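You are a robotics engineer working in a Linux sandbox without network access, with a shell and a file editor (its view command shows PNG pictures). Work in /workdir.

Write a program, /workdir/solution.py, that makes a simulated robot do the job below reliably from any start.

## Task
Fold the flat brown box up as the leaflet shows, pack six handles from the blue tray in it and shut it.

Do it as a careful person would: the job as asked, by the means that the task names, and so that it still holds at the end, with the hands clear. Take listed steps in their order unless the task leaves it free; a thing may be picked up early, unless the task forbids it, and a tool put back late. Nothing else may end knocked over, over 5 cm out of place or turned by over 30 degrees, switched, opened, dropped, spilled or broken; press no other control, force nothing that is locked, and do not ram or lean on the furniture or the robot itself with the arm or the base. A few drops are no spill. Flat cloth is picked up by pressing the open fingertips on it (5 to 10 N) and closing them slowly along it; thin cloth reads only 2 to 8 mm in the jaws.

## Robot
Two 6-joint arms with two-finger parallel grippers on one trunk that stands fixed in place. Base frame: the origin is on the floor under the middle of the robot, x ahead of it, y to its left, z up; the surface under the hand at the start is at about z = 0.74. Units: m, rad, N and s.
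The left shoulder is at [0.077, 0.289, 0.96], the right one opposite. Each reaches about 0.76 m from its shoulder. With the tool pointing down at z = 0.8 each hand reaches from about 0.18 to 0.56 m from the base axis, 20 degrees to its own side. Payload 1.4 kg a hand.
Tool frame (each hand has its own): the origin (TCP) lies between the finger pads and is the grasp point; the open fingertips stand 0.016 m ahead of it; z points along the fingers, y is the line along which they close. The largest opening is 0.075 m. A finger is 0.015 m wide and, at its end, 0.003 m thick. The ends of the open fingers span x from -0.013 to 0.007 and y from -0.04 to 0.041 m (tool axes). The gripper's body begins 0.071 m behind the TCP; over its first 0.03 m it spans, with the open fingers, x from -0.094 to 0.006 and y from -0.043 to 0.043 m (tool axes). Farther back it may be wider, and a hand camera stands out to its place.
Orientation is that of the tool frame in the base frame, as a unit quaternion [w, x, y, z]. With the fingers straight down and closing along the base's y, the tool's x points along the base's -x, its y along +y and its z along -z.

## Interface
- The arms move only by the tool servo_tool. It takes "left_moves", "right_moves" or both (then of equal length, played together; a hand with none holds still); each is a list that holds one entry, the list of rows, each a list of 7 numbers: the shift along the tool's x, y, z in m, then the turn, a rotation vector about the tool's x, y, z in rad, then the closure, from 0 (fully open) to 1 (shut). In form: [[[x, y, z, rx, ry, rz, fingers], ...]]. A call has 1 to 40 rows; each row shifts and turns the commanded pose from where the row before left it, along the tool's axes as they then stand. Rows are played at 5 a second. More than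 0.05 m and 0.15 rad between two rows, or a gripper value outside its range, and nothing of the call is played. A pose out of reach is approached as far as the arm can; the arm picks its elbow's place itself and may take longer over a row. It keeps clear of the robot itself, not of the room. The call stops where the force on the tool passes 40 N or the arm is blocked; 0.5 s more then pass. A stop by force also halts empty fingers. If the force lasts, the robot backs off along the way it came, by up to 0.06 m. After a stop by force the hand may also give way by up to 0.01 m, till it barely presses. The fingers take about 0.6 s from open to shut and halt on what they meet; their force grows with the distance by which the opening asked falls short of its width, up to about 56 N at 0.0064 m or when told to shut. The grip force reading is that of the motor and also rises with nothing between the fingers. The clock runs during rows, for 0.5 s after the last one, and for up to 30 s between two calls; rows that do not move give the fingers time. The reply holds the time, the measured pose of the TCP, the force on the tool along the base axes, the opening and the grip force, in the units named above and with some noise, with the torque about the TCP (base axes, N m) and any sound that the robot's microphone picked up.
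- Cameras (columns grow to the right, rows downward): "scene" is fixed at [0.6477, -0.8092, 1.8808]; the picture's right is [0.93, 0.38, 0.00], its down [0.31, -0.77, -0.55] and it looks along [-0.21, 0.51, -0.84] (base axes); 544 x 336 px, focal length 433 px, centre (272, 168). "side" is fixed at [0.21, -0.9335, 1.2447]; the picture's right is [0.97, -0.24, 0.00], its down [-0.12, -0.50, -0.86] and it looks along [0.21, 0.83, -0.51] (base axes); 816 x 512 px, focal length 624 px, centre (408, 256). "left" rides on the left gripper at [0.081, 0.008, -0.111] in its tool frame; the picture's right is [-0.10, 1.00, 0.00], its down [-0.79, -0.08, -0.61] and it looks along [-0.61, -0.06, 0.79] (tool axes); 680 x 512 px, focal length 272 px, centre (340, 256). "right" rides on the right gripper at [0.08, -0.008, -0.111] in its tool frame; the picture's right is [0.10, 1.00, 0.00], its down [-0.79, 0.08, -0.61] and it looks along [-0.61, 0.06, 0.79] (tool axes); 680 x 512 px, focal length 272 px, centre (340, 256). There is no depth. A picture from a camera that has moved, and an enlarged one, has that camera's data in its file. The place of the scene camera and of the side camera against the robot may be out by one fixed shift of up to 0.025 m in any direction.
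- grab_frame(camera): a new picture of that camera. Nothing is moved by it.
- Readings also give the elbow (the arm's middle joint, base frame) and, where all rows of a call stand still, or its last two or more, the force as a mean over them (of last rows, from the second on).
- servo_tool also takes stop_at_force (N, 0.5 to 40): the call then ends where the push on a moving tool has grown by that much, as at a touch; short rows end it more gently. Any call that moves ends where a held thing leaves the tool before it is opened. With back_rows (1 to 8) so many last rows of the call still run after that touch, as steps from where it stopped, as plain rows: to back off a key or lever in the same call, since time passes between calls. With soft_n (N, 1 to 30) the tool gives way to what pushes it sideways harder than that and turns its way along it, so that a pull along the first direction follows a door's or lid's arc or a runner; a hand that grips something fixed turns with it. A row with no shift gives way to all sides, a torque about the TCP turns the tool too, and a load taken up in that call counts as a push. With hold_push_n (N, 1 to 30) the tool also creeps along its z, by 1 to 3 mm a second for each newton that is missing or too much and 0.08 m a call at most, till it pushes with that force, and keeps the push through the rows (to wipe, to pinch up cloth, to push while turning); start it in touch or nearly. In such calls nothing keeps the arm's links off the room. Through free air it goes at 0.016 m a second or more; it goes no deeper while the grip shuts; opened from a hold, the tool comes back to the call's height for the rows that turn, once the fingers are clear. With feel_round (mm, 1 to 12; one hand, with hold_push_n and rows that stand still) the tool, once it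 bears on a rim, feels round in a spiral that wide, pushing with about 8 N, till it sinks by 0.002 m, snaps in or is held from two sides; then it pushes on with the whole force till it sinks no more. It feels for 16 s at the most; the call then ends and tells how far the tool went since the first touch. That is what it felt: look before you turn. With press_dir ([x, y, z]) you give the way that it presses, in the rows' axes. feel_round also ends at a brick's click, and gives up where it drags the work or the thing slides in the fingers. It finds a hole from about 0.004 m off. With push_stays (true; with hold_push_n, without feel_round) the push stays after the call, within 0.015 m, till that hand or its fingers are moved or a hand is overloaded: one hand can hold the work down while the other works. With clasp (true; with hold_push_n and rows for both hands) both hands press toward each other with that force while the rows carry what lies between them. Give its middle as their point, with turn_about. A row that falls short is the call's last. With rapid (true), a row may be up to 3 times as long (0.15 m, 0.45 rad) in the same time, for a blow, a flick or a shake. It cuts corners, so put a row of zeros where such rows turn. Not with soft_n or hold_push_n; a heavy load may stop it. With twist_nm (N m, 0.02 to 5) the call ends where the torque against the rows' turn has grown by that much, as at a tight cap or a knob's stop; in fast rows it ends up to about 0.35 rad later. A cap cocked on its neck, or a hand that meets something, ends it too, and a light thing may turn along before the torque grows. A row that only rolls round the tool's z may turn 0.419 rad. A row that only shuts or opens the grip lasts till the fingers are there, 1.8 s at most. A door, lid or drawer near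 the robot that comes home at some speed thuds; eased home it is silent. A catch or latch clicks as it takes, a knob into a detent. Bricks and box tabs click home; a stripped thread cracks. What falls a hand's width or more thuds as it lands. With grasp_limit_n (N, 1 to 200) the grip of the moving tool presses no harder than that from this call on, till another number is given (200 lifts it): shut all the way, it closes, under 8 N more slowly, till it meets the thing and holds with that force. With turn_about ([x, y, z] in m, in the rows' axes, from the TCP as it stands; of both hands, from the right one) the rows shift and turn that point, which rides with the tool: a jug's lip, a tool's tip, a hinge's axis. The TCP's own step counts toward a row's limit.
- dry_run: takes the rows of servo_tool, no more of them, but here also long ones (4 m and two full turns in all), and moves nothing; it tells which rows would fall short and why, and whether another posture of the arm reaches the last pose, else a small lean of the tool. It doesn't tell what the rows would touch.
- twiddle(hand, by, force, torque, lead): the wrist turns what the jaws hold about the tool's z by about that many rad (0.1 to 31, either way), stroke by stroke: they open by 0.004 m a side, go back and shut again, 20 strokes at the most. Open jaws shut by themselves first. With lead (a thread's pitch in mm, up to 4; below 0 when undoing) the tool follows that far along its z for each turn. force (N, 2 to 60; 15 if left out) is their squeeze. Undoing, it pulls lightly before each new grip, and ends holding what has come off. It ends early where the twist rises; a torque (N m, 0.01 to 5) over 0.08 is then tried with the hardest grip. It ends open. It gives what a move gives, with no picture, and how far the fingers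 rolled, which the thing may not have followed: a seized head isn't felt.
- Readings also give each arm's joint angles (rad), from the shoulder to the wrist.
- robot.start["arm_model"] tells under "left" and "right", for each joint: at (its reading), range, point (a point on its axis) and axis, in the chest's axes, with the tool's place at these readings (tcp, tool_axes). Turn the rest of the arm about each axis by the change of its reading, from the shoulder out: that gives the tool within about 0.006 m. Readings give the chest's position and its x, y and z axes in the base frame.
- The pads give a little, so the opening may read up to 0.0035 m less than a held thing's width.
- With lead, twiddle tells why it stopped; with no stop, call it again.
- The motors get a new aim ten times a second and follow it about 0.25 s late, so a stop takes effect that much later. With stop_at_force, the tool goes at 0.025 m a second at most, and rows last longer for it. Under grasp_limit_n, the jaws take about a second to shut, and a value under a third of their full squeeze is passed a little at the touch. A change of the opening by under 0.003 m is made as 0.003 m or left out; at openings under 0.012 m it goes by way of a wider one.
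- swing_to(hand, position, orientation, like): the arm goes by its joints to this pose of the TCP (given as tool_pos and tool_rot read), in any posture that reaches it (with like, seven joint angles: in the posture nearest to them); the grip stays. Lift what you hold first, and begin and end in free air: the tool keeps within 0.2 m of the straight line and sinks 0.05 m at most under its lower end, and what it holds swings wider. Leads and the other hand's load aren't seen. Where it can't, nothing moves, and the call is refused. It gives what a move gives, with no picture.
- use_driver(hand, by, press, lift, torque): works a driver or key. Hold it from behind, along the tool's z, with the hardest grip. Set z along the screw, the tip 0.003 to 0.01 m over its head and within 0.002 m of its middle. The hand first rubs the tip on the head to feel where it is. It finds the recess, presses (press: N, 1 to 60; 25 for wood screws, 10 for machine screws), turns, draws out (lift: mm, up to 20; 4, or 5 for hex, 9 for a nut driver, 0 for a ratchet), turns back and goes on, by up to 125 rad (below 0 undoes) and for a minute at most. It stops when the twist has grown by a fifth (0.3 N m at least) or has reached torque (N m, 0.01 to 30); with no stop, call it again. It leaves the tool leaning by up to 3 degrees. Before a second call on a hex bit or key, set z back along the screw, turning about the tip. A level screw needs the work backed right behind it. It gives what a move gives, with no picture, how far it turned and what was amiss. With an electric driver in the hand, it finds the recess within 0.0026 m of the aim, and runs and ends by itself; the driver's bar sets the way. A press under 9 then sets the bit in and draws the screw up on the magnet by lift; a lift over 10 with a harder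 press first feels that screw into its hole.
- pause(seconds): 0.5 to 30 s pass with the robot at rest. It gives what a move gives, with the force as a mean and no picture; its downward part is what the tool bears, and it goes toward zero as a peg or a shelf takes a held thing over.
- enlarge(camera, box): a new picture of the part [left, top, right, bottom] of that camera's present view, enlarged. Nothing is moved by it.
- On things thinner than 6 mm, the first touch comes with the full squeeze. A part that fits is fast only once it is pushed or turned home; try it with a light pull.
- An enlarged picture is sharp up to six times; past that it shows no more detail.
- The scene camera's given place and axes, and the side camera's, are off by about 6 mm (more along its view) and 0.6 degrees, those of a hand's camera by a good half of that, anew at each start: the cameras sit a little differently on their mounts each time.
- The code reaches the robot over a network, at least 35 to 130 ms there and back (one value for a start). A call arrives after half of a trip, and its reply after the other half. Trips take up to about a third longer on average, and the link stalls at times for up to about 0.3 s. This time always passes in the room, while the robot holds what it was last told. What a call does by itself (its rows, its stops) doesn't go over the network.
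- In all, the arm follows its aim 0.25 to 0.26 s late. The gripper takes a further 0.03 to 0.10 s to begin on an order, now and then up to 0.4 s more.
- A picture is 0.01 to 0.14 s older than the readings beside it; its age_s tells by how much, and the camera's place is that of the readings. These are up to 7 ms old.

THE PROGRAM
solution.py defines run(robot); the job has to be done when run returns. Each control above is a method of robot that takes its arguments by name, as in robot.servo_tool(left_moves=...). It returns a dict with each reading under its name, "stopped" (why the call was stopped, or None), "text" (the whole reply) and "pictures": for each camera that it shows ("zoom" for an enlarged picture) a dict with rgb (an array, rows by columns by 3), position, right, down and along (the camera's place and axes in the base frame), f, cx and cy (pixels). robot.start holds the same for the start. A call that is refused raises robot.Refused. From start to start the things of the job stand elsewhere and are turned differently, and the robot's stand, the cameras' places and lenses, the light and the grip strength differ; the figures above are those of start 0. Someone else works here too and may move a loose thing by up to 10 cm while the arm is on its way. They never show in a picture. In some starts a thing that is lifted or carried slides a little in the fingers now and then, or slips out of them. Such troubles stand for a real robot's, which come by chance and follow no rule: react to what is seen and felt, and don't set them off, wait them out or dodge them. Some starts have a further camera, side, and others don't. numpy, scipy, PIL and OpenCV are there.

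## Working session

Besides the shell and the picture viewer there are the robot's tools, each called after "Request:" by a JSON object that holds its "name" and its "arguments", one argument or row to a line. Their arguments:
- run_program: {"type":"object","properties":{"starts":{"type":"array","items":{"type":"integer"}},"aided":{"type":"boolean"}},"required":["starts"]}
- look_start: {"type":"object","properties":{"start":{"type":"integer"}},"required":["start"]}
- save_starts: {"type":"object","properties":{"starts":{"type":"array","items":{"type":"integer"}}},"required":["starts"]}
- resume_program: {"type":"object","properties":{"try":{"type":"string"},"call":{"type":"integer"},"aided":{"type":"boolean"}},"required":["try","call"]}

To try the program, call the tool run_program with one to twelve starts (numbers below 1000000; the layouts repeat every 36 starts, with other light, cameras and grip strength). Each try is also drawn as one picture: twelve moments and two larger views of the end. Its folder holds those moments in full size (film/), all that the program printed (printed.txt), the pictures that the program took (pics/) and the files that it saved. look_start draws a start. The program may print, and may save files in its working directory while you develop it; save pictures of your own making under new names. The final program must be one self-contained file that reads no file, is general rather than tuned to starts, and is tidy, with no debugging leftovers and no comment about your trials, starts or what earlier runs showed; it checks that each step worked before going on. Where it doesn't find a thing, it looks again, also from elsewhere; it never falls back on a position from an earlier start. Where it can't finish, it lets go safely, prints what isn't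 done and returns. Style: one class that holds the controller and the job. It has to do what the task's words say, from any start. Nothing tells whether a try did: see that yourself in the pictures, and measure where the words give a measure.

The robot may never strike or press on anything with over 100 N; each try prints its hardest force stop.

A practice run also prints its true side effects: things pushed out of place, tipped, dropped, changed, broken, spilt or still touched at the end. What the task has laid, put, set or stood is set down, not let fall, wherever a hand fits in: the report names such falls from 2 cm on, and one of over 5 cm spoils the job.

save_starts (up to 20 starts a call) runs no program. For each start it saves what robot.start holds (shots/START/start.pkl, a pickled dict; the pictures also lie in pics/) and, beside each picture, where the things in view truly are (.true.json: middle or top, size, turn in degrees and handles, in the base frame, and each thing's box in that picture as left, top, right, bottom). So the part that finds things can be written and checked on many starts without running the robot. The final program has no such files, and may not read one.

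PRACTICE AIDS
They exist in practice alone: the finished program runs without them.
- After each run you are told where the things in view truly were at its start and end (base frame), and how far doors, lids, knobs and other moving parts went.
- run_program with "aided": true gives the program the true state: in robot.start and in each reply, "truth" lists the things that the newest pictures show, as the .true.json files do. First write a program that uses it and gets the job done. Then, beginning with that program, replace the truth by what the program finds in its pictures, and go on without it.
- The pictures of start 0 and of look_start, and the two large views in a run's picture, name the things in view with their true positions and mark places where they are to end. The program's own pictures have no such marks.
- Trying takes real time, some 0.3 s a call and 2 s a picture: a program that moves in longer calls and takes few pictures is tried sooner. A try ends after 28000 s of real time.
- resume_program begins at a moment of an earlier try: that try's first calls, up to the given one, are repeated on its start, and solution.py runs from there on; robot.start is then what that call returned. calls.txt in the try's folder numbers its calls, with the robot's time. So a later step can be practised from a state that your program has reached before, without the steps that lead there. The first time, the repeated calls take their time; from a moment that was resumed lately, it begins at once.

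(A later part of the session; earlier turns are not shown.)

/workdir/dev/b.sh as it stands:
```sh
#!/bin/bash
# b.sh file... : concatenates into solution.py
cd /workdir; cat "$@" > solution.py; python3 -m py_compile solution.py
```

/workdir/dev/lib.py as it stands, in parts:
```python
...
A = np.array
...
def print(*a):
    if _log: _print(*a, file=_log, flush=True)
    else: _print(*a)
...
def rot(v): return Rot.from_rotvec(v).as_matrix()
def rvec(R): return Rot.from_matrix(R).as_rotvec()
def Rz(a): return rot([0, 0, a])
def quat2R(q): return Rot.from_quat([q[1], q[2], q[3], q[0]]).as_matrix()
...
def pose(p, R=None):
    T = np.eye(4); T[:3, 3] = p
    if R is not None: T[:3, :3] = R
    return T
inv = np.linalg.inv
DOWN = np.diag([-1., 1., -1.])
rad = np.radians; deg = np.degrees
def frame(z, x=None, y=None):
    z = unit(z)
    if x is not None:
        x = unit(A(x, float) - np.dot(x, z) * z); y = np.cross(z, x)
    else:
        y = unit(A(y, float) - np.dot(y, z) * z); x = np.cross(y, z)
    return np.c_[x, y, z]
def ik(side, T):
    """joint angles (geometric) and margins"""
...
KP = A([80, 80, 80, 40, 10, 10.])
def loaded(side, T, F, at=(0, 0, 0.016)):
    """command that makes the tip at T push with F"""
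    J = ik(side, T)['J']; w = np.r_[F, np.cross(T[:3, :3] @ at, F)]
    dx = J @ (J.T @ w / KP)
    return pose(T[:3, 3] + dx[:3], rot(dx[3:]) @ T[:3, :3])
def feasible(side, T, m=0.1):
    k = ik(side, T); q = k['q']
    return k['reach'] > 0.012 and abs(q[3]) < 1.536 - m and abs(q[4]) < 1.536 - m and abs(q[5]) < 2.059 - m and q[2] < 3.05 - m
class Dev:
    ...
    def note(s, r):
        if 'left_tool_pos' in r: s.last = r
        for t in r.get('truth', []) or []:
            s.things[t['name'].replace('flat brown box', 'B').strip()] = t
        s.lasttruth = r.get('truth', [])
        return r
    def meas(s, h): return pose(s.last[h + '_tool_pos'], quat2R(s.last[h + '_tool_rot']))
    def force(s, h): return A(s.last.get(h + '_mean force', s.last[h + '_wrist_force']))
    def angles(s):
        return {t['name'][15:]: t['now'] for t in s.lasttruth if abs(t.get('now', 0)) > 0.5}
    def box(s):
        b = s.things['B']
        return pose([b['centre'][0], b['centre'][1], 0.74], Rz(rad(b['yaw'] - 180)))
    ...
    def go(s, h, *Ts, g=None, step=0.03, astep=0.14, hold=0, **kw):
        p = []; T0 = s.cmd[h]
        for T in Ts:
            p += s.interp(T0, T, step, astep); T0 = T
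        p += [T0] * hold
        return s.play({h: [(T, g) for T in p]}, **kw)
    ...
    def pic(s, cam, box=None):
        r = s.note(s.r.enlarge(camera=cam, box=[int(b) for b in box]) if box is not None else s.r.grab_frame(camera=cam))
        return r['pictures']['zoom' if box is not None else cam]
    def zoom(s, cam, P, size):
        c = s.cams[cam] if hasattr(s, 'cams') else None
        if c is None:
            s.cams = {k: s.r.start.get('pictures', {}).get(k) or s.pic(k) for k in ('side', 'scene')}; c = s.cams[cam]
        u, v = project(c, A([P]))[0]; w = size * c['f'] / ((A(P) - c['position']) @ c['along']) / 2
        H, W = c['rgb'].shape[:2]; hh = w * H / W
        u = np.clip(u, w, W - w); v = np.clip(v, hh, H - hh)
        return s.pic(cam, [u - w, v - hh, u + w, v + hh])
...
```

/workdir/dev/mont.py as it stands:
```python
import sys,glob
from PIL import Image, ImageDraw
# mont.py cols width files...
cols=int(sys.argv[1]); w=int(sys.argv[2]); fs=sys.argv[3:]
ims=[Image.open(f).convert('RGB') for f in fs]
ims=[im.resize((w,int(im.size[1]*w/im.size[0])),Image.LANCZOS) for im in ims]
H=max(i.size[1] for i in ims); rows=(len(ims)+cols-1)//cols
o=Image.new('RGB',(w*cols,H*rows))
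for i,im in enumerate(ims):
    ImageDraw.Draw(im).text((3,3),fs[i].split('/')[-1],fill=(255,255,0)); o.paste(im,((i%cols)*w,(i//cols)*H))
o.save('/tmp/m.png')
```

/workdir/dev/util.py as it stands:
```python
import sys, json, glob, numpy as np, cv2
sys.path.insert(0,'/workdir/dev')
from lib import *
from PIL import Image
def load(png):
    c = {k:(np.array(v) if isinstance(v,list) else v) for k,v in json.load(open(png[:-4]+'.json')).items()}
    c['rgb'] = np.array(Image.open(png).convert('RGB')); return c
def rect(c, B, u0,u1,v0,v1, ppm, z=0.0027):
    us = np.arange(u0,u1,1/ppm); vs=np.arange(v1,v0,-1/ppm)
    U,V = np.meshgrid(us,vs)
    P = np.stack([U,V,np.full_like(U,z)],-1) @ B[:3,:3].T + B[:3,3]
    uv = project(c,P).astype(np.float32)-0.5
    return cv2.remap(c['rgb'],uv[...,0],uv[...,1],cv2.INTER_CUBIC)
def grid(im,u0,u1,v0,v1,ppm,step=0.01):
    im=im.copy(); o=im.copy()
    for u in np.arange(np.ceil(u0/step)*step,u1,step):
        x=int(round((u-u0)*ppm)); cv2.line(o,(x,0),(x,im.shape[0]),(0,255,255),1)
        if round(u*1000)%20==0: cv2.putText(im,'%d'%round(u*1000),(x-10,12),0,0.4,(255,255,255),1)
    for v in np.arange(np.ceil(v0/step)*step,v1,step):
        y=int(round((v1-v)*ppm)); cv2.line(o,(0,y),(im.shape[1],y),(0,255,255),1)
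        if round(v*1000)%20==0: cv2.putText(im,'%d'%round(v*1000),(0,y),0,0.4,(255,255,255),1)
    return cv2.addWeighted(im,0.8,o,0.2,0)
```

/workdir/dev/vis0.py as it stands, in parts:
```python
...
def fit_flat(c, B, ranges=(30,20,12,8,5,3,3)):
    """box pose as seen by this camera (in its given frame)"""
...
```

```bash
cd /workdir && d=$(ls -d runs/* | tail -1); python3 dev/mont.py 3 500 $d/pics/*zoom.png; cut -c1-250 $d/log.txt
python3 - $d <<'E'
import sys; sys.path.insert(0,'/workdir/dev')
from util import *
H=pickle.load(open(sys.argv[1]+'/hist.pkl','rb'))
X=[];Y=[]
for cmd,r in H:
    for h in cmd:
        M=pose(r[h+'_tool_pos'],quat2R(r[h+'_tool_rot'])); k=ik(h,M); dq=ik(h,cmd[h])['q']-k['q']
        X.append(dq); Y.append(-k['J'].T@np.r_[r[h+'_wrist_force'],r[h+'_torque']])
X=A(X);Y=A(Y); print((X*Y).sum(0)/(X*X).sum(0), X.std(0))
E
```

```text
NOTE ["right hand out of reach, approached as far as the arm can: row 16 (row 16: the arm would meet the robot's body; short by 0.028 m and 0.0 rad)"]
fit left 153 0.18 err mm [ 0.2  3.3 -4. ] deg [ 1.9 -1.   0.2]
 left t=9.2 p [ 0.455  -0.0267  0.7711] m-c mm [-1.7  0.8  1.2] deg [ 0.3 -0.1 -0.2] F [-1.52  0.95  0.5 ] gap 0.0
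0 left t=10.8 p [ 0.4555 -0.0273  0.7628] m-c mm [-1.2  0.2  2.9] deg [ 0.3 -0.1 -0.1] F [-1.19  0.6   0.82] gap 0.0
5 left t=13.0 p [ 0.4555 -0.0278  0.761 ] m-c mm [ 10.5 -11.1  23.2] deg [-2.5 -2.6 -0.3] F [-1.53  1.17  6.85] gap 0.0
10 left t=15.2 p [ 0.4554 -0.0275  0.7595] m-c mm [ 22.1 -21.6  43.7] deg [-4.9 -5.  -0.4] F [-1.36  1.49 13.59] gap 0.0
15 left t=17.4 p [ 0.4552 -0.0276  0.7581] m-c mm [ 33.6 -32.4  64.4] deg [-6.7 -6.7 -0.6] F [-4.91  4.15 19.77] gap 0.0
fit right 146 0.19 err mm [-2.5  1.3 -2.8] deg [-0.6 -0.2  1.9]
0.012 right t=19.1 p [ 0.2548 -0.1689  0.7708] m-c mm [-0.8 -1.6  1. ] deg [-0.4  0.1  0.3] F [-0.52  0.11  0.88] gap 0.0
0.004 right t=20.3 p [ 0.2539 -0.1701  0.762 ] m-c mm [-1.7 -2.8  0.2] deg [-0.5  0.3  0.3] F [-0.66 -0.47  1.4 ] gap 0.0
-0.001 right t=21.5 p [ 0.2552 -0.17    0.7572] m-c mm [-0.4 -2.7  0.4] deg [-0.4  0.1  0.3] F [-0.43  0.65  1.21] gap 0.0
2 right t=23.1 p [ 0.2613 -0.1684  0.7581] m-c mm [-3.6 -2.9 -1.1] deg [-0.6  0.4  0.2] F [-0.74 -0.65  0.38] gap 0.0
4 right t=24.2 p [ 0.2692 -0.166   0.7617] m-c mm [-2.9 -2.4 -1.2] deg [-0.6  0.5  0.2] F [-0.83 -0.16 -0.28] gap 0.0
6 right t=25.5 p [ 0.2757 -0.1646  0.7645] m-c mm [-3.6 -2.8 -2.1] deg [-0.7  0.7  0.1] F [-0.51  0.22 -1.  ] gap 0.0
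3 right t=26.6 p [ 0.2762 -0.1648  0.7667] m-c mm [-1.5 -2.3 -1.8] deg [-0.5  0.3  0.2] F [-0.2 -0.6 -0.9] gap 0.0
{}
6 right t=27.6 p [ 0.2754 -0.1651  0.7684] m-c mm [-2.1 -2.5 -2.6] deg [-0.6  0.2  0.1] F [ 0.  -1.  -0.8] gap 0.0
{}
10 right t=28.7 p [ 0.2758 -0.1656  0.7712] m-c mm [-1.7 -2.8 -2.9] deg [-0.6  0.1  0.1] F [-0.1  0.4 -0.8] gap 0.0
{}
20 right t=29.9 p [ 0.2757 -0.1654  0.7804] m-c mm [-2.3 -2.1 -1.3] deg [-0.6  0.2  0.4] F [-1.2 -2.6  0. ] gap 0.0
{}
35 right t=31.5 p [ 0.2781 -0.1674  0.7884] m-c mm [-2.5 -3.5 -2.9] deg [-0.4  0.3  0.2] F [ 0.   0.7 -0.3] gap 0.0
{}
50 right t=32.7 p [ 0.2827 -0.1679  0.7868] m-c mm [-1.6 -2.6 -0.7] deg [-0.3 -0.1 -0. ] F [-1.4 -0.3 -0.6] gap 0.0
{}
70 right t=34.4 p [ 0.2947 -0.1672  0.7934] m-c mm [-1.6 -2.7 -1. ] deg [-0.4 -0.1 -0. ] F [ 0.2 -0.5 -0.1] gap 0.0
{}
90 right t=36.0 p [ 0.3086 -0.1658  0.796 ] m-c mm [-1.3 -2.3 -0.8] deg [-0.4 -0.1 -0. ] F [-1.6 -1.8  0.4] gap 0.0
{}
110 right t=37.8 p [ 0.321  -0.1651  0.793 ] m-c mm [-2.6 -2.5 -1.4] deg [-0.5  0.1 -0.1] F [-1.7 -0.4  0.1] gap 0.0
{}
130 right t=39.4 p [ 0.3323 -0.1644  0.7861] m-c mm [-3.3 -2.7 -1.4] deg [-0.5  0.1  0.1] F [-1.7 -1.2 -0.1] gap 0.0
{}
{}
{}
{} {'name': 'flat brown box', 'centre': [0.396, -0.096, 0.741], 'size': [0.173, 0.153, 0.003], 'yaw': -177.0, 'tilt': 0, 'foot_top_z': [0.74, 0.743]}
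[ 7.2971 72.5978 70.4672  1.8745 10.9814  5.1424] [0.0022 0.0528 0.0262 0.0263 0.0108 0.003 ]
```

View /tmp/m.png

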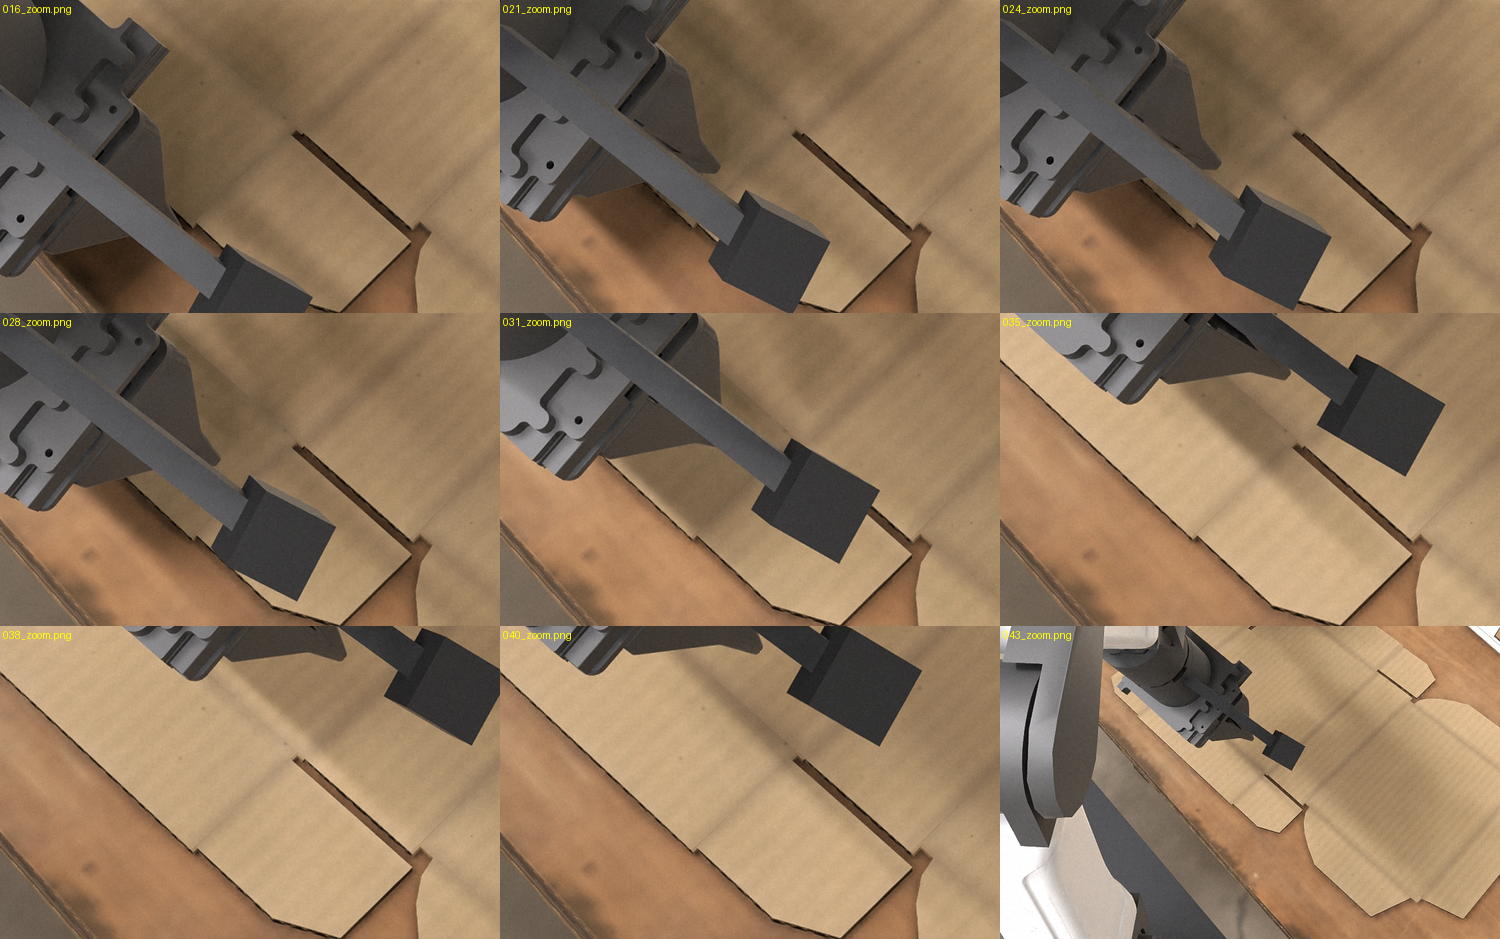

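```bash
cd /workdir && cat > dev/e2.py <<'E'
TIP = pose([0,0,-0.016])
class Cal:
    def __init__(s, d, h, B):
        s.d, s.h, s.B = d, h, B
        c = d.pic(h); B2, n, m = fit_flat(c, B); E = B @ inv(B2); M = d.meas(h); Tt = E @ M
        print('fit', h, n, round(m,2), 'err mm', np.round((Tt-M)[:3,3]*1000,1), 'deg', np.round(deg(rvec(E[:3,:3])),1))
        s.dp, s.dR = (Tt-M)[:3,3], E[:3,:3]
    def __call__(s, T, F=(0,0,0)):
        T = s.B @ T @ TIP
        return loaded(s.h, pose(T[:3,3]-s.dp, s.dR.T @ T[:3,:3]), s.B[:3,:3] @ F)
    def tip(s):
        M = s.d.meas(s.h)
        return (inv(s.B) @ pose(M[:3,3]+s.dp, s.dR @ M[:3,:3]) @ inv(TIP))[:3,3]
    def show(s, tag=''):
        print(tag, s.h, 'tip', np.round(s.tip()*1000,1), 'F', np.round(s.B[:3,:3].T @ s.d.force(s.h),1), s.d.angles())
def run(robot):
    d = Dev(robot); B = d.box()
    RL = frame([0.2,-0.45,-0.85], x=[-0.2,1,0])
    th = rad(15); RR = frame([np.sin(th),0,-np.cos(th)], x=[0,-1,0])
    L = lambda z: pose([0.07,0.06,z], RL)
    Rr = lambda u,z: pose([u,-0.06,z], RR)
    d.go('right', B@Rr(-0.1,0.1)@TIP, B@Rr(-0.145,0.03)@TIP, g=1, hold=2)
    d.go('left', B@L(0.05)@TIP, g=1, hold=2); cl = Cal(d,'left',B)
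    d.go('left', cl(L(0.012)), cl(L(0.002)), cl(L(0.002),[0,0,-10]), hold=2, step=0.01); cl.show()
    cr = Cal(d,'right',B)
    d.go('right', cr(Rr(-0.143,0.005)), cr(Rr(-0.143,-0.002),[0,0,-3]), hold=2, step=0.005); cr.show('touch')
    cr.dp[2] -= cr.tip()[2]
    Z = (B@[-0.11,-0.06,0.02,1])[:3]
    for u in (-0.143,-0.135,-0.128,-0.122):
        d.go('right', cr(Rr(u,-0.001)), hold=2); cr.show(u)
    d.zoom('side', Z, 0.16)
    for z in (0.001,0.003,0.005,0.008,0.012,0.018):
        d.go('right', cr(Rr(-0.122,z)), hold=2); cr.show(z)
    d.zoom('side', Z, 0.16)
    for a in (35,50,70,90,110,130,150):
        r = 0.038
        d.go('right', cr(Rr(-0.0865-r*np.cos(rad(a)), r*np.sin(rad(a)))), hold=2, step=0.004); cr.show(a)
        if a in (50,90,130): d.zoom('side', Z, 0.16)
    d.go('right', cr(Rr(-0.07,0.08)), hold=1); d.zoom('side', Z, 0.16); print(d.angles())
    d.note(robot.pause(seconds=5)); print(d.angles())
    d.zoom('side', Z, 0.5); print(d.angles(), d.things['B'])
    pickle.dump(d.hist, open('hist.pkl','wb'))
E
dev/b.sh dev/lib.py dev/vis0.py dev/e2.py
```

```text
(no output)
```

Request:
{"name": "run_program", "arguments": {
  "starts": [12],
  "aided": true
}}

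```text
start 12: the program ran to its end; ended at 46 s after 32 calls; force stops 0; side effects: flat box is still touched; picture: runs/008_start12/film.png
truly, at the start (base frame, m): flat brown box middle [0.395, -0.096, 0.741], turned -176.0 degrees; handle middle [0.409, 0.228, 0.757], turned -89.0 degrees; flat brown box inside top [0.395, -0.097, 0.743], turned -176.0 degrees; handle middle [0.579, 0.219, 0.757], turned -85.0 degrees; handle middle [0.405, 0.156, 0.757], turned -99.0 degrees; handle middle [0.49, 0.152, 0.757], turned -88.0 degrees; handle middle [0.494, 0.224, 0.757], turned -96.0 degrees; handle middle [0.575, 0.147, 0.757], turned -95.0 degrees; flat brown box right front ear middle [0.278, 0.0, 0.741], turned to -0.0 degrees (shut 90.0, open 0.0); flat brown box right side middle [0.284, -0.103, 0.741], turned to 0.0 degrees (shut 90.0, open 0.0); flat brown box front wall middle [0.388, 0.005, 0.741], turned to -0.0 degrees (shut 90.0, open 0.0); flat brown box wall top middle [0.386, 0.032, 0.741], turned to -0.0 degrees (shut 90.0, open 0.0); flat brown box inner wall middle [0.385, 0.059, 0.741], turned to 0.0 degrees (shut 90.0, open 0.0); blue tray middle [0.492, 0.187, 0.746], turned -93.0 degrees; flat brown box right back ear middle [0.291, -0.203, 0.741], turned to 0.0 degrees (shut 90.0, open 0.0); flat brown box back wall middle [0.401, -0.196, 0.741], turned to -0.0 degrees (shut 90.0, open 0.0)
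truly, at the end (base frame, m): flat brown box middle [0.398, -0.098, 0.741], turned -175.0 degrees; handle middle [0.409, 0.228, 0.757], turned -89.0 degrees; flat brown box inside top [0.398, -0.1, 0.743], turned -175.0 degrees; handle middle [0.579, 0.219, 0.757], turned -85.0 degrees; handle middle [0.405, 0.156, 0.757], turned -99.0 degrees; handle middle [0.49, 0.152, 0.757], turned -88.0 degrees; handle middle [0.494, 0.224, 0.757], turned -96.0 degrees; handle middle [0.575, 0.147, 0.757], turned -95.0 degrees; flat brown box left front ear middle [0.499, 0.014, 0.742], turned to 0.0 degrees (shut 90.0, open 0.0); flat brown box front wall middle [0.389, 0.002, 0.742], turned to 0.0 degrees (shut 90.0, open 0.0); flat brown box left side middle [0.508, -0.088, 0.741], turned to 0.0 degrees (shut 90.0, open 0.0); flat brown box wall top middle [0.386, 0.03, 0.742], turned to -0.0 degrees (shut 90.0, open 0.0); flat brown box right back ear middle [0.296, -0.208, 0.742], turned to 0.0 degrees (shut 90.0, open 0.0); flat brown box inner wall middle [0.384, 0.056, 0.742], turned to -0.0 degrees (shut 90.0, open 0.0); flat brown box right side middle [0.287, -0.108, 0.742], turned to -0.0 degrees (shut 90.0, open 0.0); flat brown box back wall middle [0.407, -0.199, 0.742], turned to -0.0 degrees (shut 90.0, open 0.0)
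truly, parts that move: flat brown box right front ear turns from 90 (shut) to 0 (open) degrees: -0 at the start, -0 to -0 on the way, -0 at the end; flat brown box right side turns from 90 (shut) to 0 (open) degrees: 0 at the start, 0 to 0 on the way, -0 at the end; flat brown box front wall turns from 90 (shut) to 0 (open) degrees: -0 at the start, -0 to -0 on the way, 0 at the end; flat brown box wall top turns from 90 (shut) to 0 (open) degrees: -0 at the start, -0 to -0 on the way, -0 at the end; flat brown box inner wall turns from 90 (shut) to 0 (open) degrees: 0 at the start, 0 to 0 on the way, -0 at the end; flat brown box right back ear turns from 90 (shut) to 0 (open) degrees: 0 at the start, 0 to 0 on the way, 0 at the end; flat brown box back wall turns from 90 (shut) to 0 (open) degrees: -0 at the start, -0 to -0 on the way, -0 at the end; flat brown box right lid wing turns from 90 (shut) to 0 (open) degrees: 0 at the start, 0 to 0 on the way, 0 at the end
```

```bash
cd /workdir && d=$(ls -d runs/* | tail -1); python3 dev/mont.py 4 400 $d/pics/*zoom.png; cut -c1-250 $d/log.txt
```

```text
fit left 156 0.18 err mm [-0.2  3.3 -4. ] deg [ 1.9 -1.   0.2]
 left tip [68.5 60.2  1.9] F [-2.7  2.5 13.8] {}
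fit right 98 0.15 err mm [-1.6  0.6 -0.2] deg [-0.5  0.   1.5]
touch right tip [-146.8  -60.7   -0.4] F [-1.3 -0.8  6.7] {}
-0.143 right tip [-144.3  -60.3    0.7] F [ 0.4  0.3 -0.4] {}
-0.135 right tip [-137.7  -60.7    0.2] F [-2.4 -0.5  1.3] {}
-0.128 right tip [-137.4  -61.     0. ] F [-4.5  0.2  4.6] {}
-0.122 right tip [-137.1  -61.1    0.1] F [-6.2  0.6  6.9] {}
0.001 right tip [-136.6  -61.6    0.3] F [-3.5  0.9  1.8] {}
0.003 right tip [-134.5  -64.4    0.6] F [-1.7 -0.2  0.2] {}
0.005 right tip [-134.   -64.8    1.1] F [-1.  -0.3 -1.5] {}
0.008 right tip [-129.8  -63.1    5.1] F [-0.1 -0.4 -0.8] {}
0.012 right tip [-124.2  -59.3   11. ] F [-0.1  0.1 -1.1] {}
0.018 right tip [-124.6  -59.7   17.5] F [ 0.3  0.2 -1.3] {}
35 right tip [-119.8  -59.7   20.1] F [-0.2  0.1 -1.1] {}
50 right tip [-113.2  -60.5   27.1] F [-0.7 -0.3 -1. ] {}
70 right tip [-100.1  -60.2   35.7] F [-0.9 -0.2  0.1] {}
90 right tip [-86.3 -60.1  38.5] F [-1.6 -0.4  0.1] {}
110 right tip [-73.6 -60.5  36.9] F [-1.5 -0.5  0.2] {}
130 right tip [-64.  -60.6  30.7] F [-1.5 -0.5  0.4] {}
150 right tip [-54.7 -60.4  20.2] F [-1.4 -0.5  0.5] {}
{}
{}
{} {'name': 'flat brown box', 'centre': [0.398, -0.098, 0.741], 'size': [0.173, 0.153, 0.003], 'yaw': -175.0, 'tilt': 0, 'foot_top_z': [0.74, 0.743]}
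```

View /tmp/m.png

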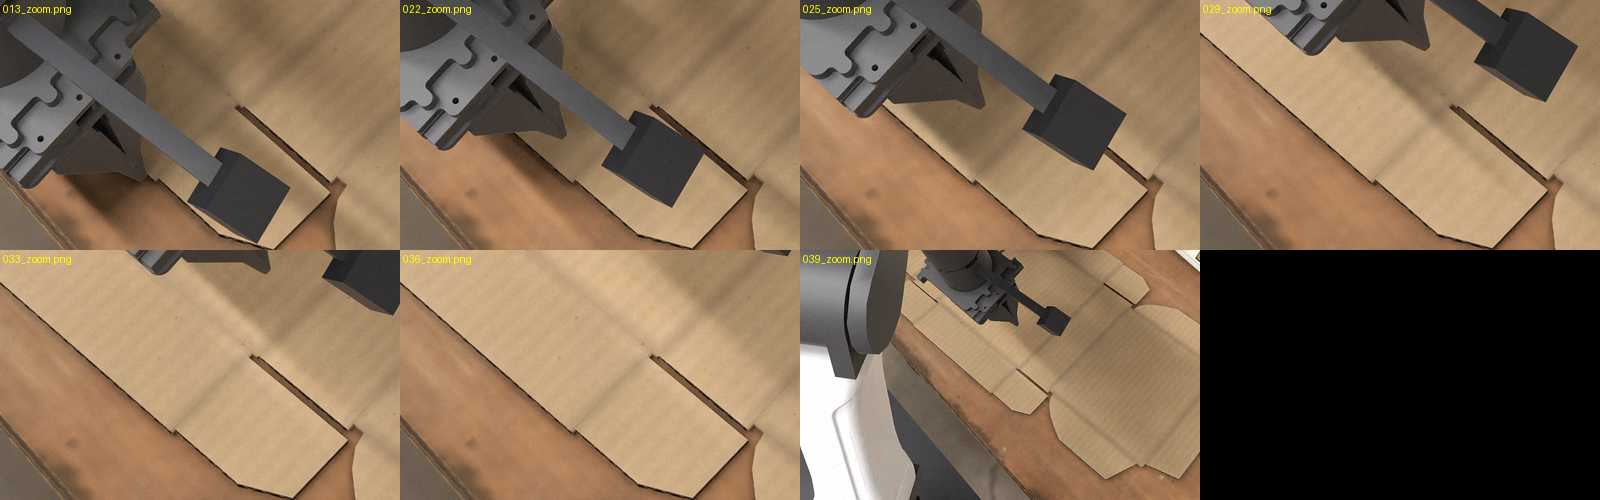

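```bash
cd /workdir && python3 - <<'E'
s=open('dev/e2.py').read()
head=s[:s.index('def run')]
open('dev/cal.py','w').write(head)
E
cat > dev/e2.py <<'E'
def run(robot):
    d = Dev(robot); B = d.box()
    RL = frame([-0.1,-0.5,-0.85], x=[0.2,1,0])
    th = rad(12); RR = frame([np.sin(th),0,-np.cos(th)], x=[0,-1,0])
    L = lambda z: pose([0.05,-0.01,z], RL)
    Rr = lambda u,z: pose([u,-0.01,z], RR)
    d.go('right', B@Rr(-0.1,0.1)@TIP, B@Rr(-0.145,0.03)@TIP, g=1, hold=2)
    d.go('left', B@L(0.05)@TIP, g=1, hold=2); cl = Cal(d,'left',B)
    d.go('left', cl(L(0.012)), cl(L(0.002)), cl(L(0.002),[0,0,-16]), hold=2, step=0.01); cl.show()
    cr = Cal(d,'right',B)
    d.go('right', cr(Rr(-0.143,0.005)), cr(Rr(-0.143,-0.002),[0,0,-2]), hold=2, step=0.005); cr.show('touch')
    cr.dp[2] -= cr.tip()[2]
    Z = (B@[-0.11,-0.01,0.02,1])[:3]
    for u in (-0.143,-0.135,-0.128):
        d.go('right', cr(Rr(u,-0.001)), hold=2); cr.show(u)
    for F in ([6,0,-3],[8,0,-2],[8,0,0],[8,0,1],[8,0,2],[8,0,3]):
        d.go('right', cr(Rr(-0.137,0),F), hold=2, step=0.004); cr.show(F)
    d.zoom('side', Z, 0.16)
    for a in (35,50,70,90,110,130,150):
        r = 0.038
        d.go('right', cr(Rr(-0.0865-r*np.cos(rad(a)), r*np.sin(rad(a)))), hold=2, step=0.004); cr.show(a)
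        if a in (50,90,130): d.zoom('side', Z, 0.16)
    d.go('right', cr(Rr(-0.07,0.08)), hold=1); d.zoom('side', Z, 0.16); print(d.angles())
    d.note(robot.pause(seconds=5)); print(d.angles())
    d.zoom('side', Z, 0.5); print(d.angles(), d.things['B'])
    pickle.dump(d.hist, open('hist.pkl','wb'))
E
dev/b.sh dev/lib.py dev/vis0.py dev/cal.py dev/e2.py
```

```text
(no output)
```

Request:
{"name": "run_program", "arguments": {
  "starts": [12],
  "aided": true
}}

```text
start 12: the program ran to its end; ended at 46 s after 30 calls; force stops 0; side effects: flat box is still touched; picture: runs/009_start12/film.png
truly, at the start (base frame, m): flat brown box middle [0.395, -0.096, 0.741], turned -176.0 degrees; handle middle [0.409, 0.228, 0.757], turned -89.0 degrees; flat brown box inside top [0.395, -0.097, 0.743], turned -176.0 degrees; handle middle [0.579, 0.219, 0.757], turned -85.0 degrees; handle middle [0.405, 0.156, 0.757], turned -99.0 degrees; handle middle [0.49, 0.152, 0.757], turned -88.0 degrees; handle middle [0.494, 0.224, 0.757], turned -96.0 degrees; handle middle [0.575, 0.147, 0.757], turned -95.0 degrees; flat brown box right front ear middle [0.278, 0.0, 0.741], turned to -0.0 degrees (shut 90.0, open 0.0); flat brown box right side middle [0.284, -0.103, 0.741], turned to 0.0 degrees (shut 90.0, open 0.0); flat brown box front wall middle [0.388, 0.005, 0.741], turned to -0.0 degrees (shut 90.0, open 0.0); flat brown box wall top middle [0.386, 0.032, 0.741], turned to -0.0 degrees (shut 90.0, open 0.0); flat brown box inner wall middle [0.385, 0.059, 0.741], turned to 0.0 degrees (shut 90.0, open 0.0); blue tray middle [0.492, 0.187, 0.746], turned -93.0 degrees; flat brown box right back ear middle [0.291, -0.203, 0.741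], turned to 0.0 degrees (shut 90.0, open 0.0); flat brown box back wall middle [0.401, -0.196, 0.741], turned to -0.0 degrees (shut 90.0, open 0.0)
truly, at the end (base frame, m): flat brown box middle [0.4, -0.099, 0.741], turned -175.0 degrees; handle middle [0.409, 0.228, 0.757], turned -89.0 degrees; flat brown box inside top [0.4, -0.101, 0.743], turned -175.0 degrees; handle middle [0.579, 0.219, 0.757], turned -85.0 degrees; handle middle [0.405, 0.156, 0.757], turned -99.0 degrees; handle middle [0.49, 0.152, 0.757], turned -88.0 degrees; handle middle [0.494, 0.224, 0.757], turned -96.0 degrees; handle middle [0.575, 0.147, 0.757], turned -95.0 degrees; flat brown box right side middle [0.289, -0.108, 0.742], turned to 1.0 degrees (shut 90.0, open 0.0); flat brown box left side middle [0.51, -0.089, 0.741], turned to 0.1 degrees (shut 90.0, open 0.0); flat brown box back wall middle [0.408, -0.199, 0.741], turned to 0.1 degrees (shut 90.0, open 0.0); flat brown box right back ear middle [0.298, -0.208, 0.742], turned to 0.0 degrees (shut 90.0, open 0.0); flat brown box left back ear middle [0.518, -0.189, 0.742], turned to 0.1 degrees (shut 90.0, open 0.0); flat brown box front wall middle [0.391, 0.002, 0.742], turned to 0.0 degrees (shut 90.0, open 0.0); flat brown box right front ear middle [0.281, -0.006, 0.742], turned to -0.0 degrees (shut 90.0, open 0.0); flat brown box left front ear middle [0.501, 0.013, 0.742], turned to 0.0 degrees (shut 90.0, open 0.0)
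truly, parts that move: flat brown box right front ear turns from 90 (shut) to 0 (open) degrees: -0 at the start, -0 to -0 on the way, -0 at the end; flat brown box right side turns from 90 (shut) to 0 (open) degrees: 0 at the start, 0 to 2 on the way, 1 at the end; flat brown box front wall turns from 90 (shut) to 0 (open) degrees: -0 at the start, -0 to -0 on the way, 0 at the end; flat brown box wall top turns from 90 (shut) to 0 (open) degrees: -0 at the start, -0 to -0 on the way, -0 at the end; flat brown box inner wall turns from 90 (shut) to 0 (open) degrees: 0 at the start, 0 to 0 on the way, 0 at the end; flat brown box right back ear turns from 90 (shut) to 0 (open) degrees: 0 at the start, 0 to 0 on the way, 0 at the end; flat brown box back wall turns from 90 (shut) to 0 (open) degrees: -0 at the start, -0 to 0.1 on the way, 0.1 at the end; flat brown box right lid wing turns from 90 (shut) to 0 (open) degrees: 0 at the start, 0 to 0 on the way, 0 at the end
```

```bash
cd /workdir && d=$(ls -d runs/* | tail -1); python3 dev/mont.py 3 450 $d/pics/*zoom.png; cut -c1-250 $d/log.txt
```

```text
fit left 196 0.15 err mm [ 2.3  4.8 -6.8] deg [ 1.9 -0.9 -0. ]
 left tip [49.3 -8.9 -0.9] F [-3.2  3.9 19.1] {}
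fit right 88 0.12 err mm [-1.8 -4.7  1.5] deg [-0.5  0.4  1.9]
touch right tip [-143.8   -9.9    2.1] F [-1.7 -1.1  6.4] {}
-0.143 right tip [-143.4  -10.2    0.4] F [-0.1  0.2  0. ] {}
-0.135 right tip [-139.5  -10.5   -0. ] F [-2.9 -0.6  3. ] {}
-0.128 right tip [-137.8  -10.9   -0.1] F [-4.2 -0.6  4. ] {}
[6, 0, -3] right tip [-137.2  -11.     0.4] F [-2.9  0.9  0.1] {}
[8, 0, -2] right tip [-135.   -14.6    1.5] F [-4.1  0.9 -0.7] {'right side': 1.1}
[8, 0, 0] right tip [-133.5  -16.     2. ] F [-4.2  0.2 -1.3] {'right side': 1.5}
[8, 0, 1] right tip [-132.7  -16.5    2.6] F [-3.8  0.7 -2. ] {'right side': 2.0}
[8, 0, 2] right tip [-132.   -17.4    4.1] F [-5.1 -1.3 -0.3] {'right side': 1.6}
[8, 0, 3] right tip [-104.1   -7.4   14.5] F [-0.2  0.7 -1.2] {'right side': 1.0}
35 right tip [-119.9  -10.3   19.4] F [ 0.2  0.3 -1.2] {'right side': 1.0}
50 right tip [-112.8  -10.5   26.7] F [ 0.3  0.5 -1.3] {'right side': 1.0}
70 right tip [-99.8 -10.1  34.3] F [-0.5 -0.1 -0.5] {'right side': 1.0}
90 right tip [-87.5  -9.4  38.8] F [-1.2 -0.8  0.3] {'right side': 1.0}
110 right tip [-75.3 -10.3  35. ] F [-1.3 -0.6  0.6] {'right side': 1.0}
NOTE ['right hand out of reach, approached as far as the arm can: row 2 (row 2: the arm would meet the other arm; short by 0.003 m and 0.0 rad)']
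130 right tip [-72.2 -10.4  33.5] F [-0.9 -0.3  0.8] {'right side': 1.0}
NOTE ['right hand out of reach, approached as far as the arm can: row 1 (row 1: the arm would meet the other arm; short by 0.003 m and 0.0 rad)']
150 right tip [-72.2 -10.4  33.5] F [-0.6 -0.7  0.5] {'right side': 1.0}
NOTE ['right hand out of reach, approached as far as the arm can: row 1 (row 1: the arm would meet the other arm; short by 0.024 m and 0.0 rad)']
{'right side': 1.0}
{'right side': 1.0}
{'right side': 1.0} {'name': 'flat brown box', 'centre': [0.4, -0.099, 0.741], 'size': [0.173, 0.153, 0.003], 'yaw': -175.0, 'tilt': 0, 'foot_top_z': [0.74, 0.743]}
```

View /tmp/m.png

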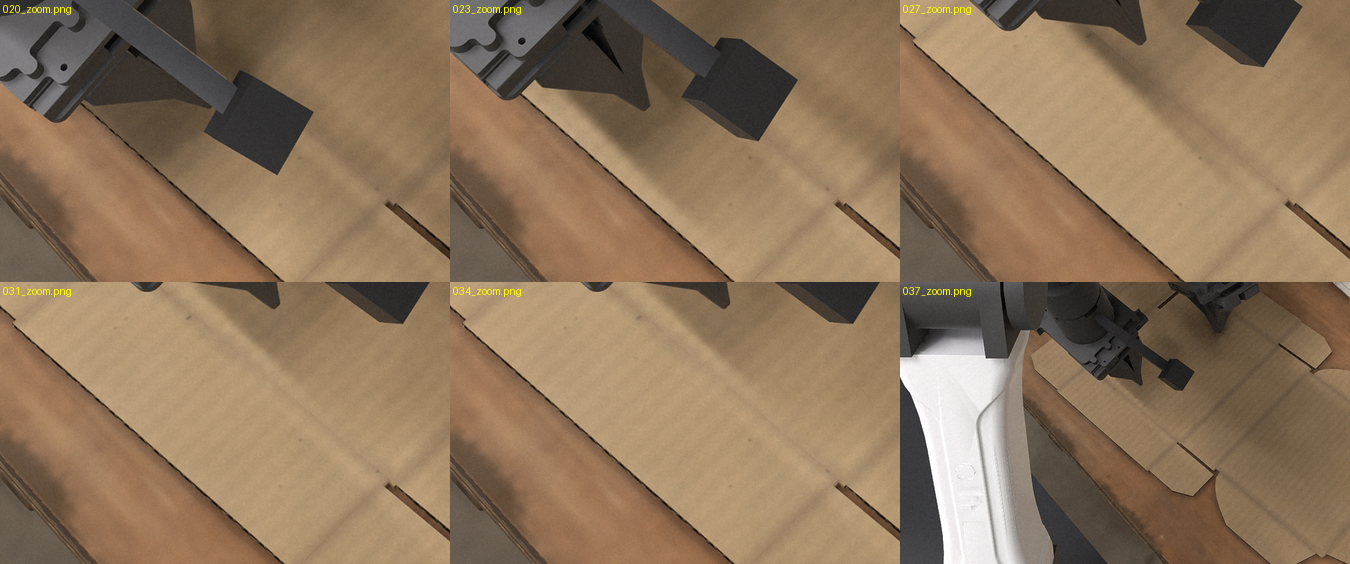

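```bash
cd /workdir && python3 - <<'E'
import sys; sys.path.insert(0,'/workdir/dev')
from util import *
for run in ('007','008','009'):
  H=pickle.load(open(f'runs/{run}_start12/hist.pkl','rb'))
  seen=set()
  for cmd,r in H:
    for h in cmd:
        F=A(r.get(h+'_mean force',r[h+'_wrist_force']))
        M=pose(r[h+'_tool_pos'],quat2R(r[h+'_tool_rot'])); k=ik(h,M); dq=ik(h,cmd[h])['q']-k['q']
        key=(h,tuple(np.round(cmd[h][:3,3],4)))
        if np.linalg.norm(F)>4 and key not in seen:
            seen.add(key)
            t1=-k['J'].T@np.r_[F,np.cross(M[:3,2]*0.016,F)]; t2=-k['J'].T@np.r_[F,r[h+'_torque']]
            print(h[0],'dq',np.round(dq*1000).astype(int),'tip',np.round(t1,2),'rep',np.round(t2,2))
E
```

```text
l dq [ 2 39 11 12  8  0] tip [0.05 3.02 1.32 0.15 0.14 0.02] rep [0.02 2.97 1.27 0.11 0.06 0.02]
l dq [ 2 76 21 25 15  2] tip [-0.14  6.38  3.3   0.75  0.18 -0.02] rep [-0.15  6.25  3.17  0.62  0.09 -0.02]
l dq [  3 108  50   6  22   1] tip [-0.01  8.5   3.4   0.12  0.34  0.08] rep [-0.03  8.35  3.24 -0.03  0.24  0.09]
l dq [ -1   9 -12   5   0   3] tip [ 0.17 -0.21 -1.12 -0.88  0.08  0.11] rep [ 0.12 -0.15 -1.07 -0.82  0.02  0.12]
l dq [ 3 74 26 17 13  3] tip [0.04 6.12 2.71 0.34 0.25 0.04] rep [0.02 6.02 2.61 0.23 0.18 0.05]
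r dq [ -4  20   5 -23  12  -1] tip [ 0.02  1.05  0.17 -0.29  0.37  0.02] rep [-0.02  1.06  0.17 -0.29  0.36  0.05]
r dq [-13  13  -2 -39 -13 -16] tip [-0.57  0.31 -0.85 -0.73 -0.25 -0.14] rep [-0.55  0.34 -0.82 -0.7  -0.19 -0.16]
r dq [-17  19  -4 -59 -26 -23] tip [-0.87  0.58 -1.03 -0.99 -0.39 -0.2 ] rep [-0.88  0.67 -0.94 -0.89 -0.34 -0.2 ]
r dq [-14  11  -6 -49 -26 -20] tip [-0.59 -0.05 -0.69 -0.48 -0.41 -0.13] rep [-0.53 -0.1  -0.75 -0.54 -0.43 -0.19]
l dq [  1 123  41   5  74  13] tip [ 0.02  9.16  4.01 -0.24  0.95  0.2 ] rep [-0.01  9.13  3.98 -0.27  0.82  0.2 ]
r dq [ -3  22   6 -20  12   0] tip [-0.06  1.13 -0.01 -0.5   0.26 -0.01] rep [-0.06  1.19  0.05 -0.44  0.25 -0.02]
r dq [ -7   8  -4 -13  -6  -5] tip [-0.38  0.24 -0.64 -0.59 -0.15 -0.1 ] rep [-0.37  0.3  -0.59 -0.54 -0.11 -0.11]
r dq [-11   9  -1 -34 -20 -11] tip [-0.61  0.31 -0.89 -0.82 -0.28 -0.15] rep [-0.62  0.36 -0.83 -0.77 -0.26 -0.14]
r dq [-11  -5 -15 -63 -79 -25] tip [-0.89 -0.59 -0.99 -0.48 -0.68 -0.18] rep [-0.84 -0.65 -1.04 -0.54 -0.74 -0.22]
r dq [-11 -10 -19 -66 -81 -21] tip [-0.75 -0.86 -1.31 -0.61 -0.65 -0.19] rep [-0.76 -0.86 -1.31 -0.61 -0.71 -0.19]
r dq [-11 -13 -19 -69 -80 -23] tip [-0.8  -0.91 -1.14 -0.46 -0.71 -0.19] rep [-0.77 -0.96 -1.18 -0.5  -0.79 -0.22]
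r dq [-13 -15 -15 -83 -76 -30] tip [-0.57 -1.   -2.   -1.07 -0.53 -0.22] rep [-0.61 -0.97 -1.97 -1.04 -0.61 -0.2 ]
```

```bash
cd /workdir && python3 - <<'E'
s=open('dev/lib.py').read()
a=s.index('KP = A('); b=s.index('def feasible')
s=s[:a]+'''KP = A([80, 80, 80, 10, 10, 10.])
def loaded(side, T, F, at=(0, 0, 0.016)):
    """command that makes the tip at T push with F"""
    k = ik(side, T); J = k['J']; w = np.r_[F, np.cross(T[:3, :3] @ at, F)]
    dq = J.T @ w / KP
    for j in range(5, -1, -1):
        R = rot(J[3:, j] * dq[j]); p = k['pts'][j]
        T = pose(p - R @ p, R) @ T
    return T
'''+s[b:]
open('dev/lib.py','w').write(s)
E
cat > dev/e2.py <<'E'
def run(robot):
    d = Dev(robot); B = d.box()
    RL = frame([0.35,-0.55,-0.75], x=[0.8,0.6,0])
    L = lambda z: pose([0.04,0.02,z], RL)
    print(ik('left', B@L(0)@TIP)['q'], ik('left', B@L(0)@TIP)['reach'])
    d.go('right', B@pose([-0.17,-0.04,0.1], Rz(1)@DOWN), g=1)
    d.go('left', B@L(0.12)@TIP, B@L(0.04)@TIP, g=1, hold=2); cl = Cal(d,'left',B)
    d.go('left', cl(L(0.012)), cl(L(0.002)), cl(L(0.002),[0,0,-8]), cl(L(0.002),[0,0,-16]), hold=2, step=0.015); cl.show()
    Z = (B@[-0.11,-0.02,0.02,1])[:3]
    for gap, th, f in ((0,12,5),(0,25,5),(0.03,15,5),(0.03,30,5),(0.03,45,5),(0.03,60,5)):
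        print('---', gap, th, f)
        th = rad(th); RR = frame([np.sin(th),0,-np.cos(th)], x=[0,-1,0])
        off = gap/2*np.sign(RR[0,1]) if gap else -0.0025*np.sign(RR[0,1])
        Rr = lambda u,z: pose([u,-0.02,z], RR) @ pose([0,off,0])
        d.go('right', B@Rr(-0.145,0.05)@TIP, g=1-gap/0.075, hold=2)
        cr = Cal(d,'right',B)
        d.go('right', cr(Rr(-0.141,0.006)), cr(Rr(-0.141,-0.002),[0,0,-2]), hold=2, step=0.005); cr.show('touch')
        cr.dp[2] -= cr.tip()[2] - Rr(0,0)[2,3]
        d.go('right', cr(Rr(-0.138,0),[1,0,-1]), cr(Rr(-0.135,0),[f,0,-1.5]), hold=2, step=0.005); cr.show('push')
        for fz, z in ((0,0),(1,0.002),(1.5,0.006),(1.5,0.012)):
            d.go('right', cr(Rr(-0.135,z),[f,0,fz]), hold=2, step=0.003); cr.show((fz,z))
            if fz == 1: d.zoom('side', Z, 0.16)
        d.go('right', cr(Rr(-0.16,0.03)), cr(Rr(-0.125,0.06)), g=1); print(d.angles())
        d.go('right', cr(pose([-0.12,-0.02,0.06], Rz(np.pi/2)@DOWN)), cr(pose([-0.125,-0.02,0.0], Rz(np.pi/2)@DOWN),[0,0,-3]), cr(pose([-0.125,-0.02,0.03], Rz(np.pi/2)@DOWN)), step=0.015); print(d.angles())
E
dev/b.sh dev/lib.py dev/vis0.py dev/cal.py dev/e2.py
```

```text
(no output)
```

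Request:
{"name": "run_program", "arguments": {
  "starts": [14],
  "aided": true
}}

```text
start 14: the program ran to its end; ended at 100 s after 70 calls; force stops 0; side effects: none; picture: runs/010_start14/film.png
truly, at the start (base frame, m): flat brown box middle [0.506, -0.101, 0.741], turned 177.0 degrees; handle middle [0.675, 0.244, 0.757], turned -93.0 degrees; flat brown box inside top [0.506, -0.103, 0.743], turned 177.0 degrees; handle middle [0.592, 0.26, 0.757], turned -104.0 degrees; handle middle [0.495, 0.205, 0.757], turned -107.0 degrees; handle middle [0.508, 0.276, 0.757], turned -97.0 degrees; handle middle [0.578, 0.189, 0.757], turned -96.0 degrees; handle middle [0.662, 0.173, 0.757], turned -103.0 degrees; flat brown box right side middle [0.395, -0.095, 0.741], turned to 0.0 degrees (shut 90.0, open 0.0); flat brown box right front ear middle [0.401, 0.007, 0.741], turned to -0.0 degrees (shut 90.0, open 0.0); flat brown box right back ear middle [0.39, -0.195, 0.741], turned to 0.0 degrees (shut 90.0, open 0.0); flat brown box front wall middle [0.511, -0.001, 0.741], turned to -0.0 degrees (shut 90.0, open 0.0); flat brown box back wall middle [0.5, -0.202, 0.741], turned to -0.0 degrees (shut 90.0, open 0.0); flat brown box wall top middle [0.513, 0.027, 0.741], turned to -0.0 degrees (shut 90.0, open 0.0); flat brown box right lid wing middle [0.395, -0.295, 0.741], turned to 0.0 degrees (shut 90.0, open 0.0); flat brown box inner wall middle [0.514, 0.054, 0.741], turned to 0.0 degrees (shut 90.0, open 0.0)
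truly, at the end (base frame, m): flat brown box middle [0.52, -0.102, 0.742], turned 176.0 degrees; handle middle [0.675, 0.244, 0.757], turned -93.0 degrees; flat brown box inside top [0.52, -0.103, 0.743], turned 176.0 degrees; handle middle [0.592, 0.26, 0.757], turned -104.0 degrees; handle middle [0.495, 0.205, 0.757], turned -107.0 degrees; handle middle [0.508, 0.276, 0.757], turned -97.0 degrees; handle middle [0.578, 0.189, 0.757], turned -96.0 degrees; handle middle [0.662, 0.173, 0.757], turned -103.0 degrees; flat brown box right side middle [0.409, -0.093, 0.741], turned to -0.0 degrees (shut 90.0, open 0.0); flat brown box right back ear middle [0.402, -0.193, 0.742], turned to 0.0 degrees (shut 90.0, open 0.0); flat brown box right front ear middle [0.418, 0.009, 0.742], turned to 0.0 degrees (shut 90.0, open 0.0); flat brown box wall top middle [0.53, 0.026, 0.741], turned to 0.0 degrees (shut 90.0, open 0.0); flat brown box front wall middle [0.528, -0.001, 0.742], turned to -0.0 degrees (shut 90.0, open 0.0); flat brown box inner wall middle [0.532, 0.053, 0.741], turned to 0.0 degrees (shut 90.0, open 0.0); flat brown box back wall middle [0.512, -0.202, 0.741], turned to 0.0 degrees (shut 90.0, open 0.0); flat brown box right lid wing middle [0.404, -0.293, 0.741], turned to 0.0 degrees (shut 90.0, open 0.0)
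truly, parts that move: flat brown box right side turns from 90 (shut) to 0 (open) degrees: 0 at the start, 0 to 0 on the way, -0 at the end; flat brown box right front ear turns from 90 (shut) to 0 (open) degrees: -0 at the start, -0 to -0 on the way, 0 at the end; flat brown box right back ear turns from 90 (shut) to 0 (open) degrees: 0 at the start, 0 to 0 on the way, 0 at the end; flat brown box front wall turns from 90 (shut) to 0 (open) degrees: -0 at the start, -0 to -0 on the way, -0 at the end; flat brown box back wall turns from 90 (shut) to 0 (open) degrees: -0 at the start, -0 to -0 on the way, 0 at the end; flat brown box wall top turns from 90 (shut) to 0 (open) degrees: -0 at the start, -0 to -0 on the way, 0 at the end; flat brown box right lid wing turns from 90 (shut) to 0 (open) degrees: 0 at the start, 0 to 0 on the way, 0 at the end; flat brown box inner wall turns from 90 (shut) to 0 (open) degrees: 0 at the start, 0 to 0 on the way, 0 at the end
```

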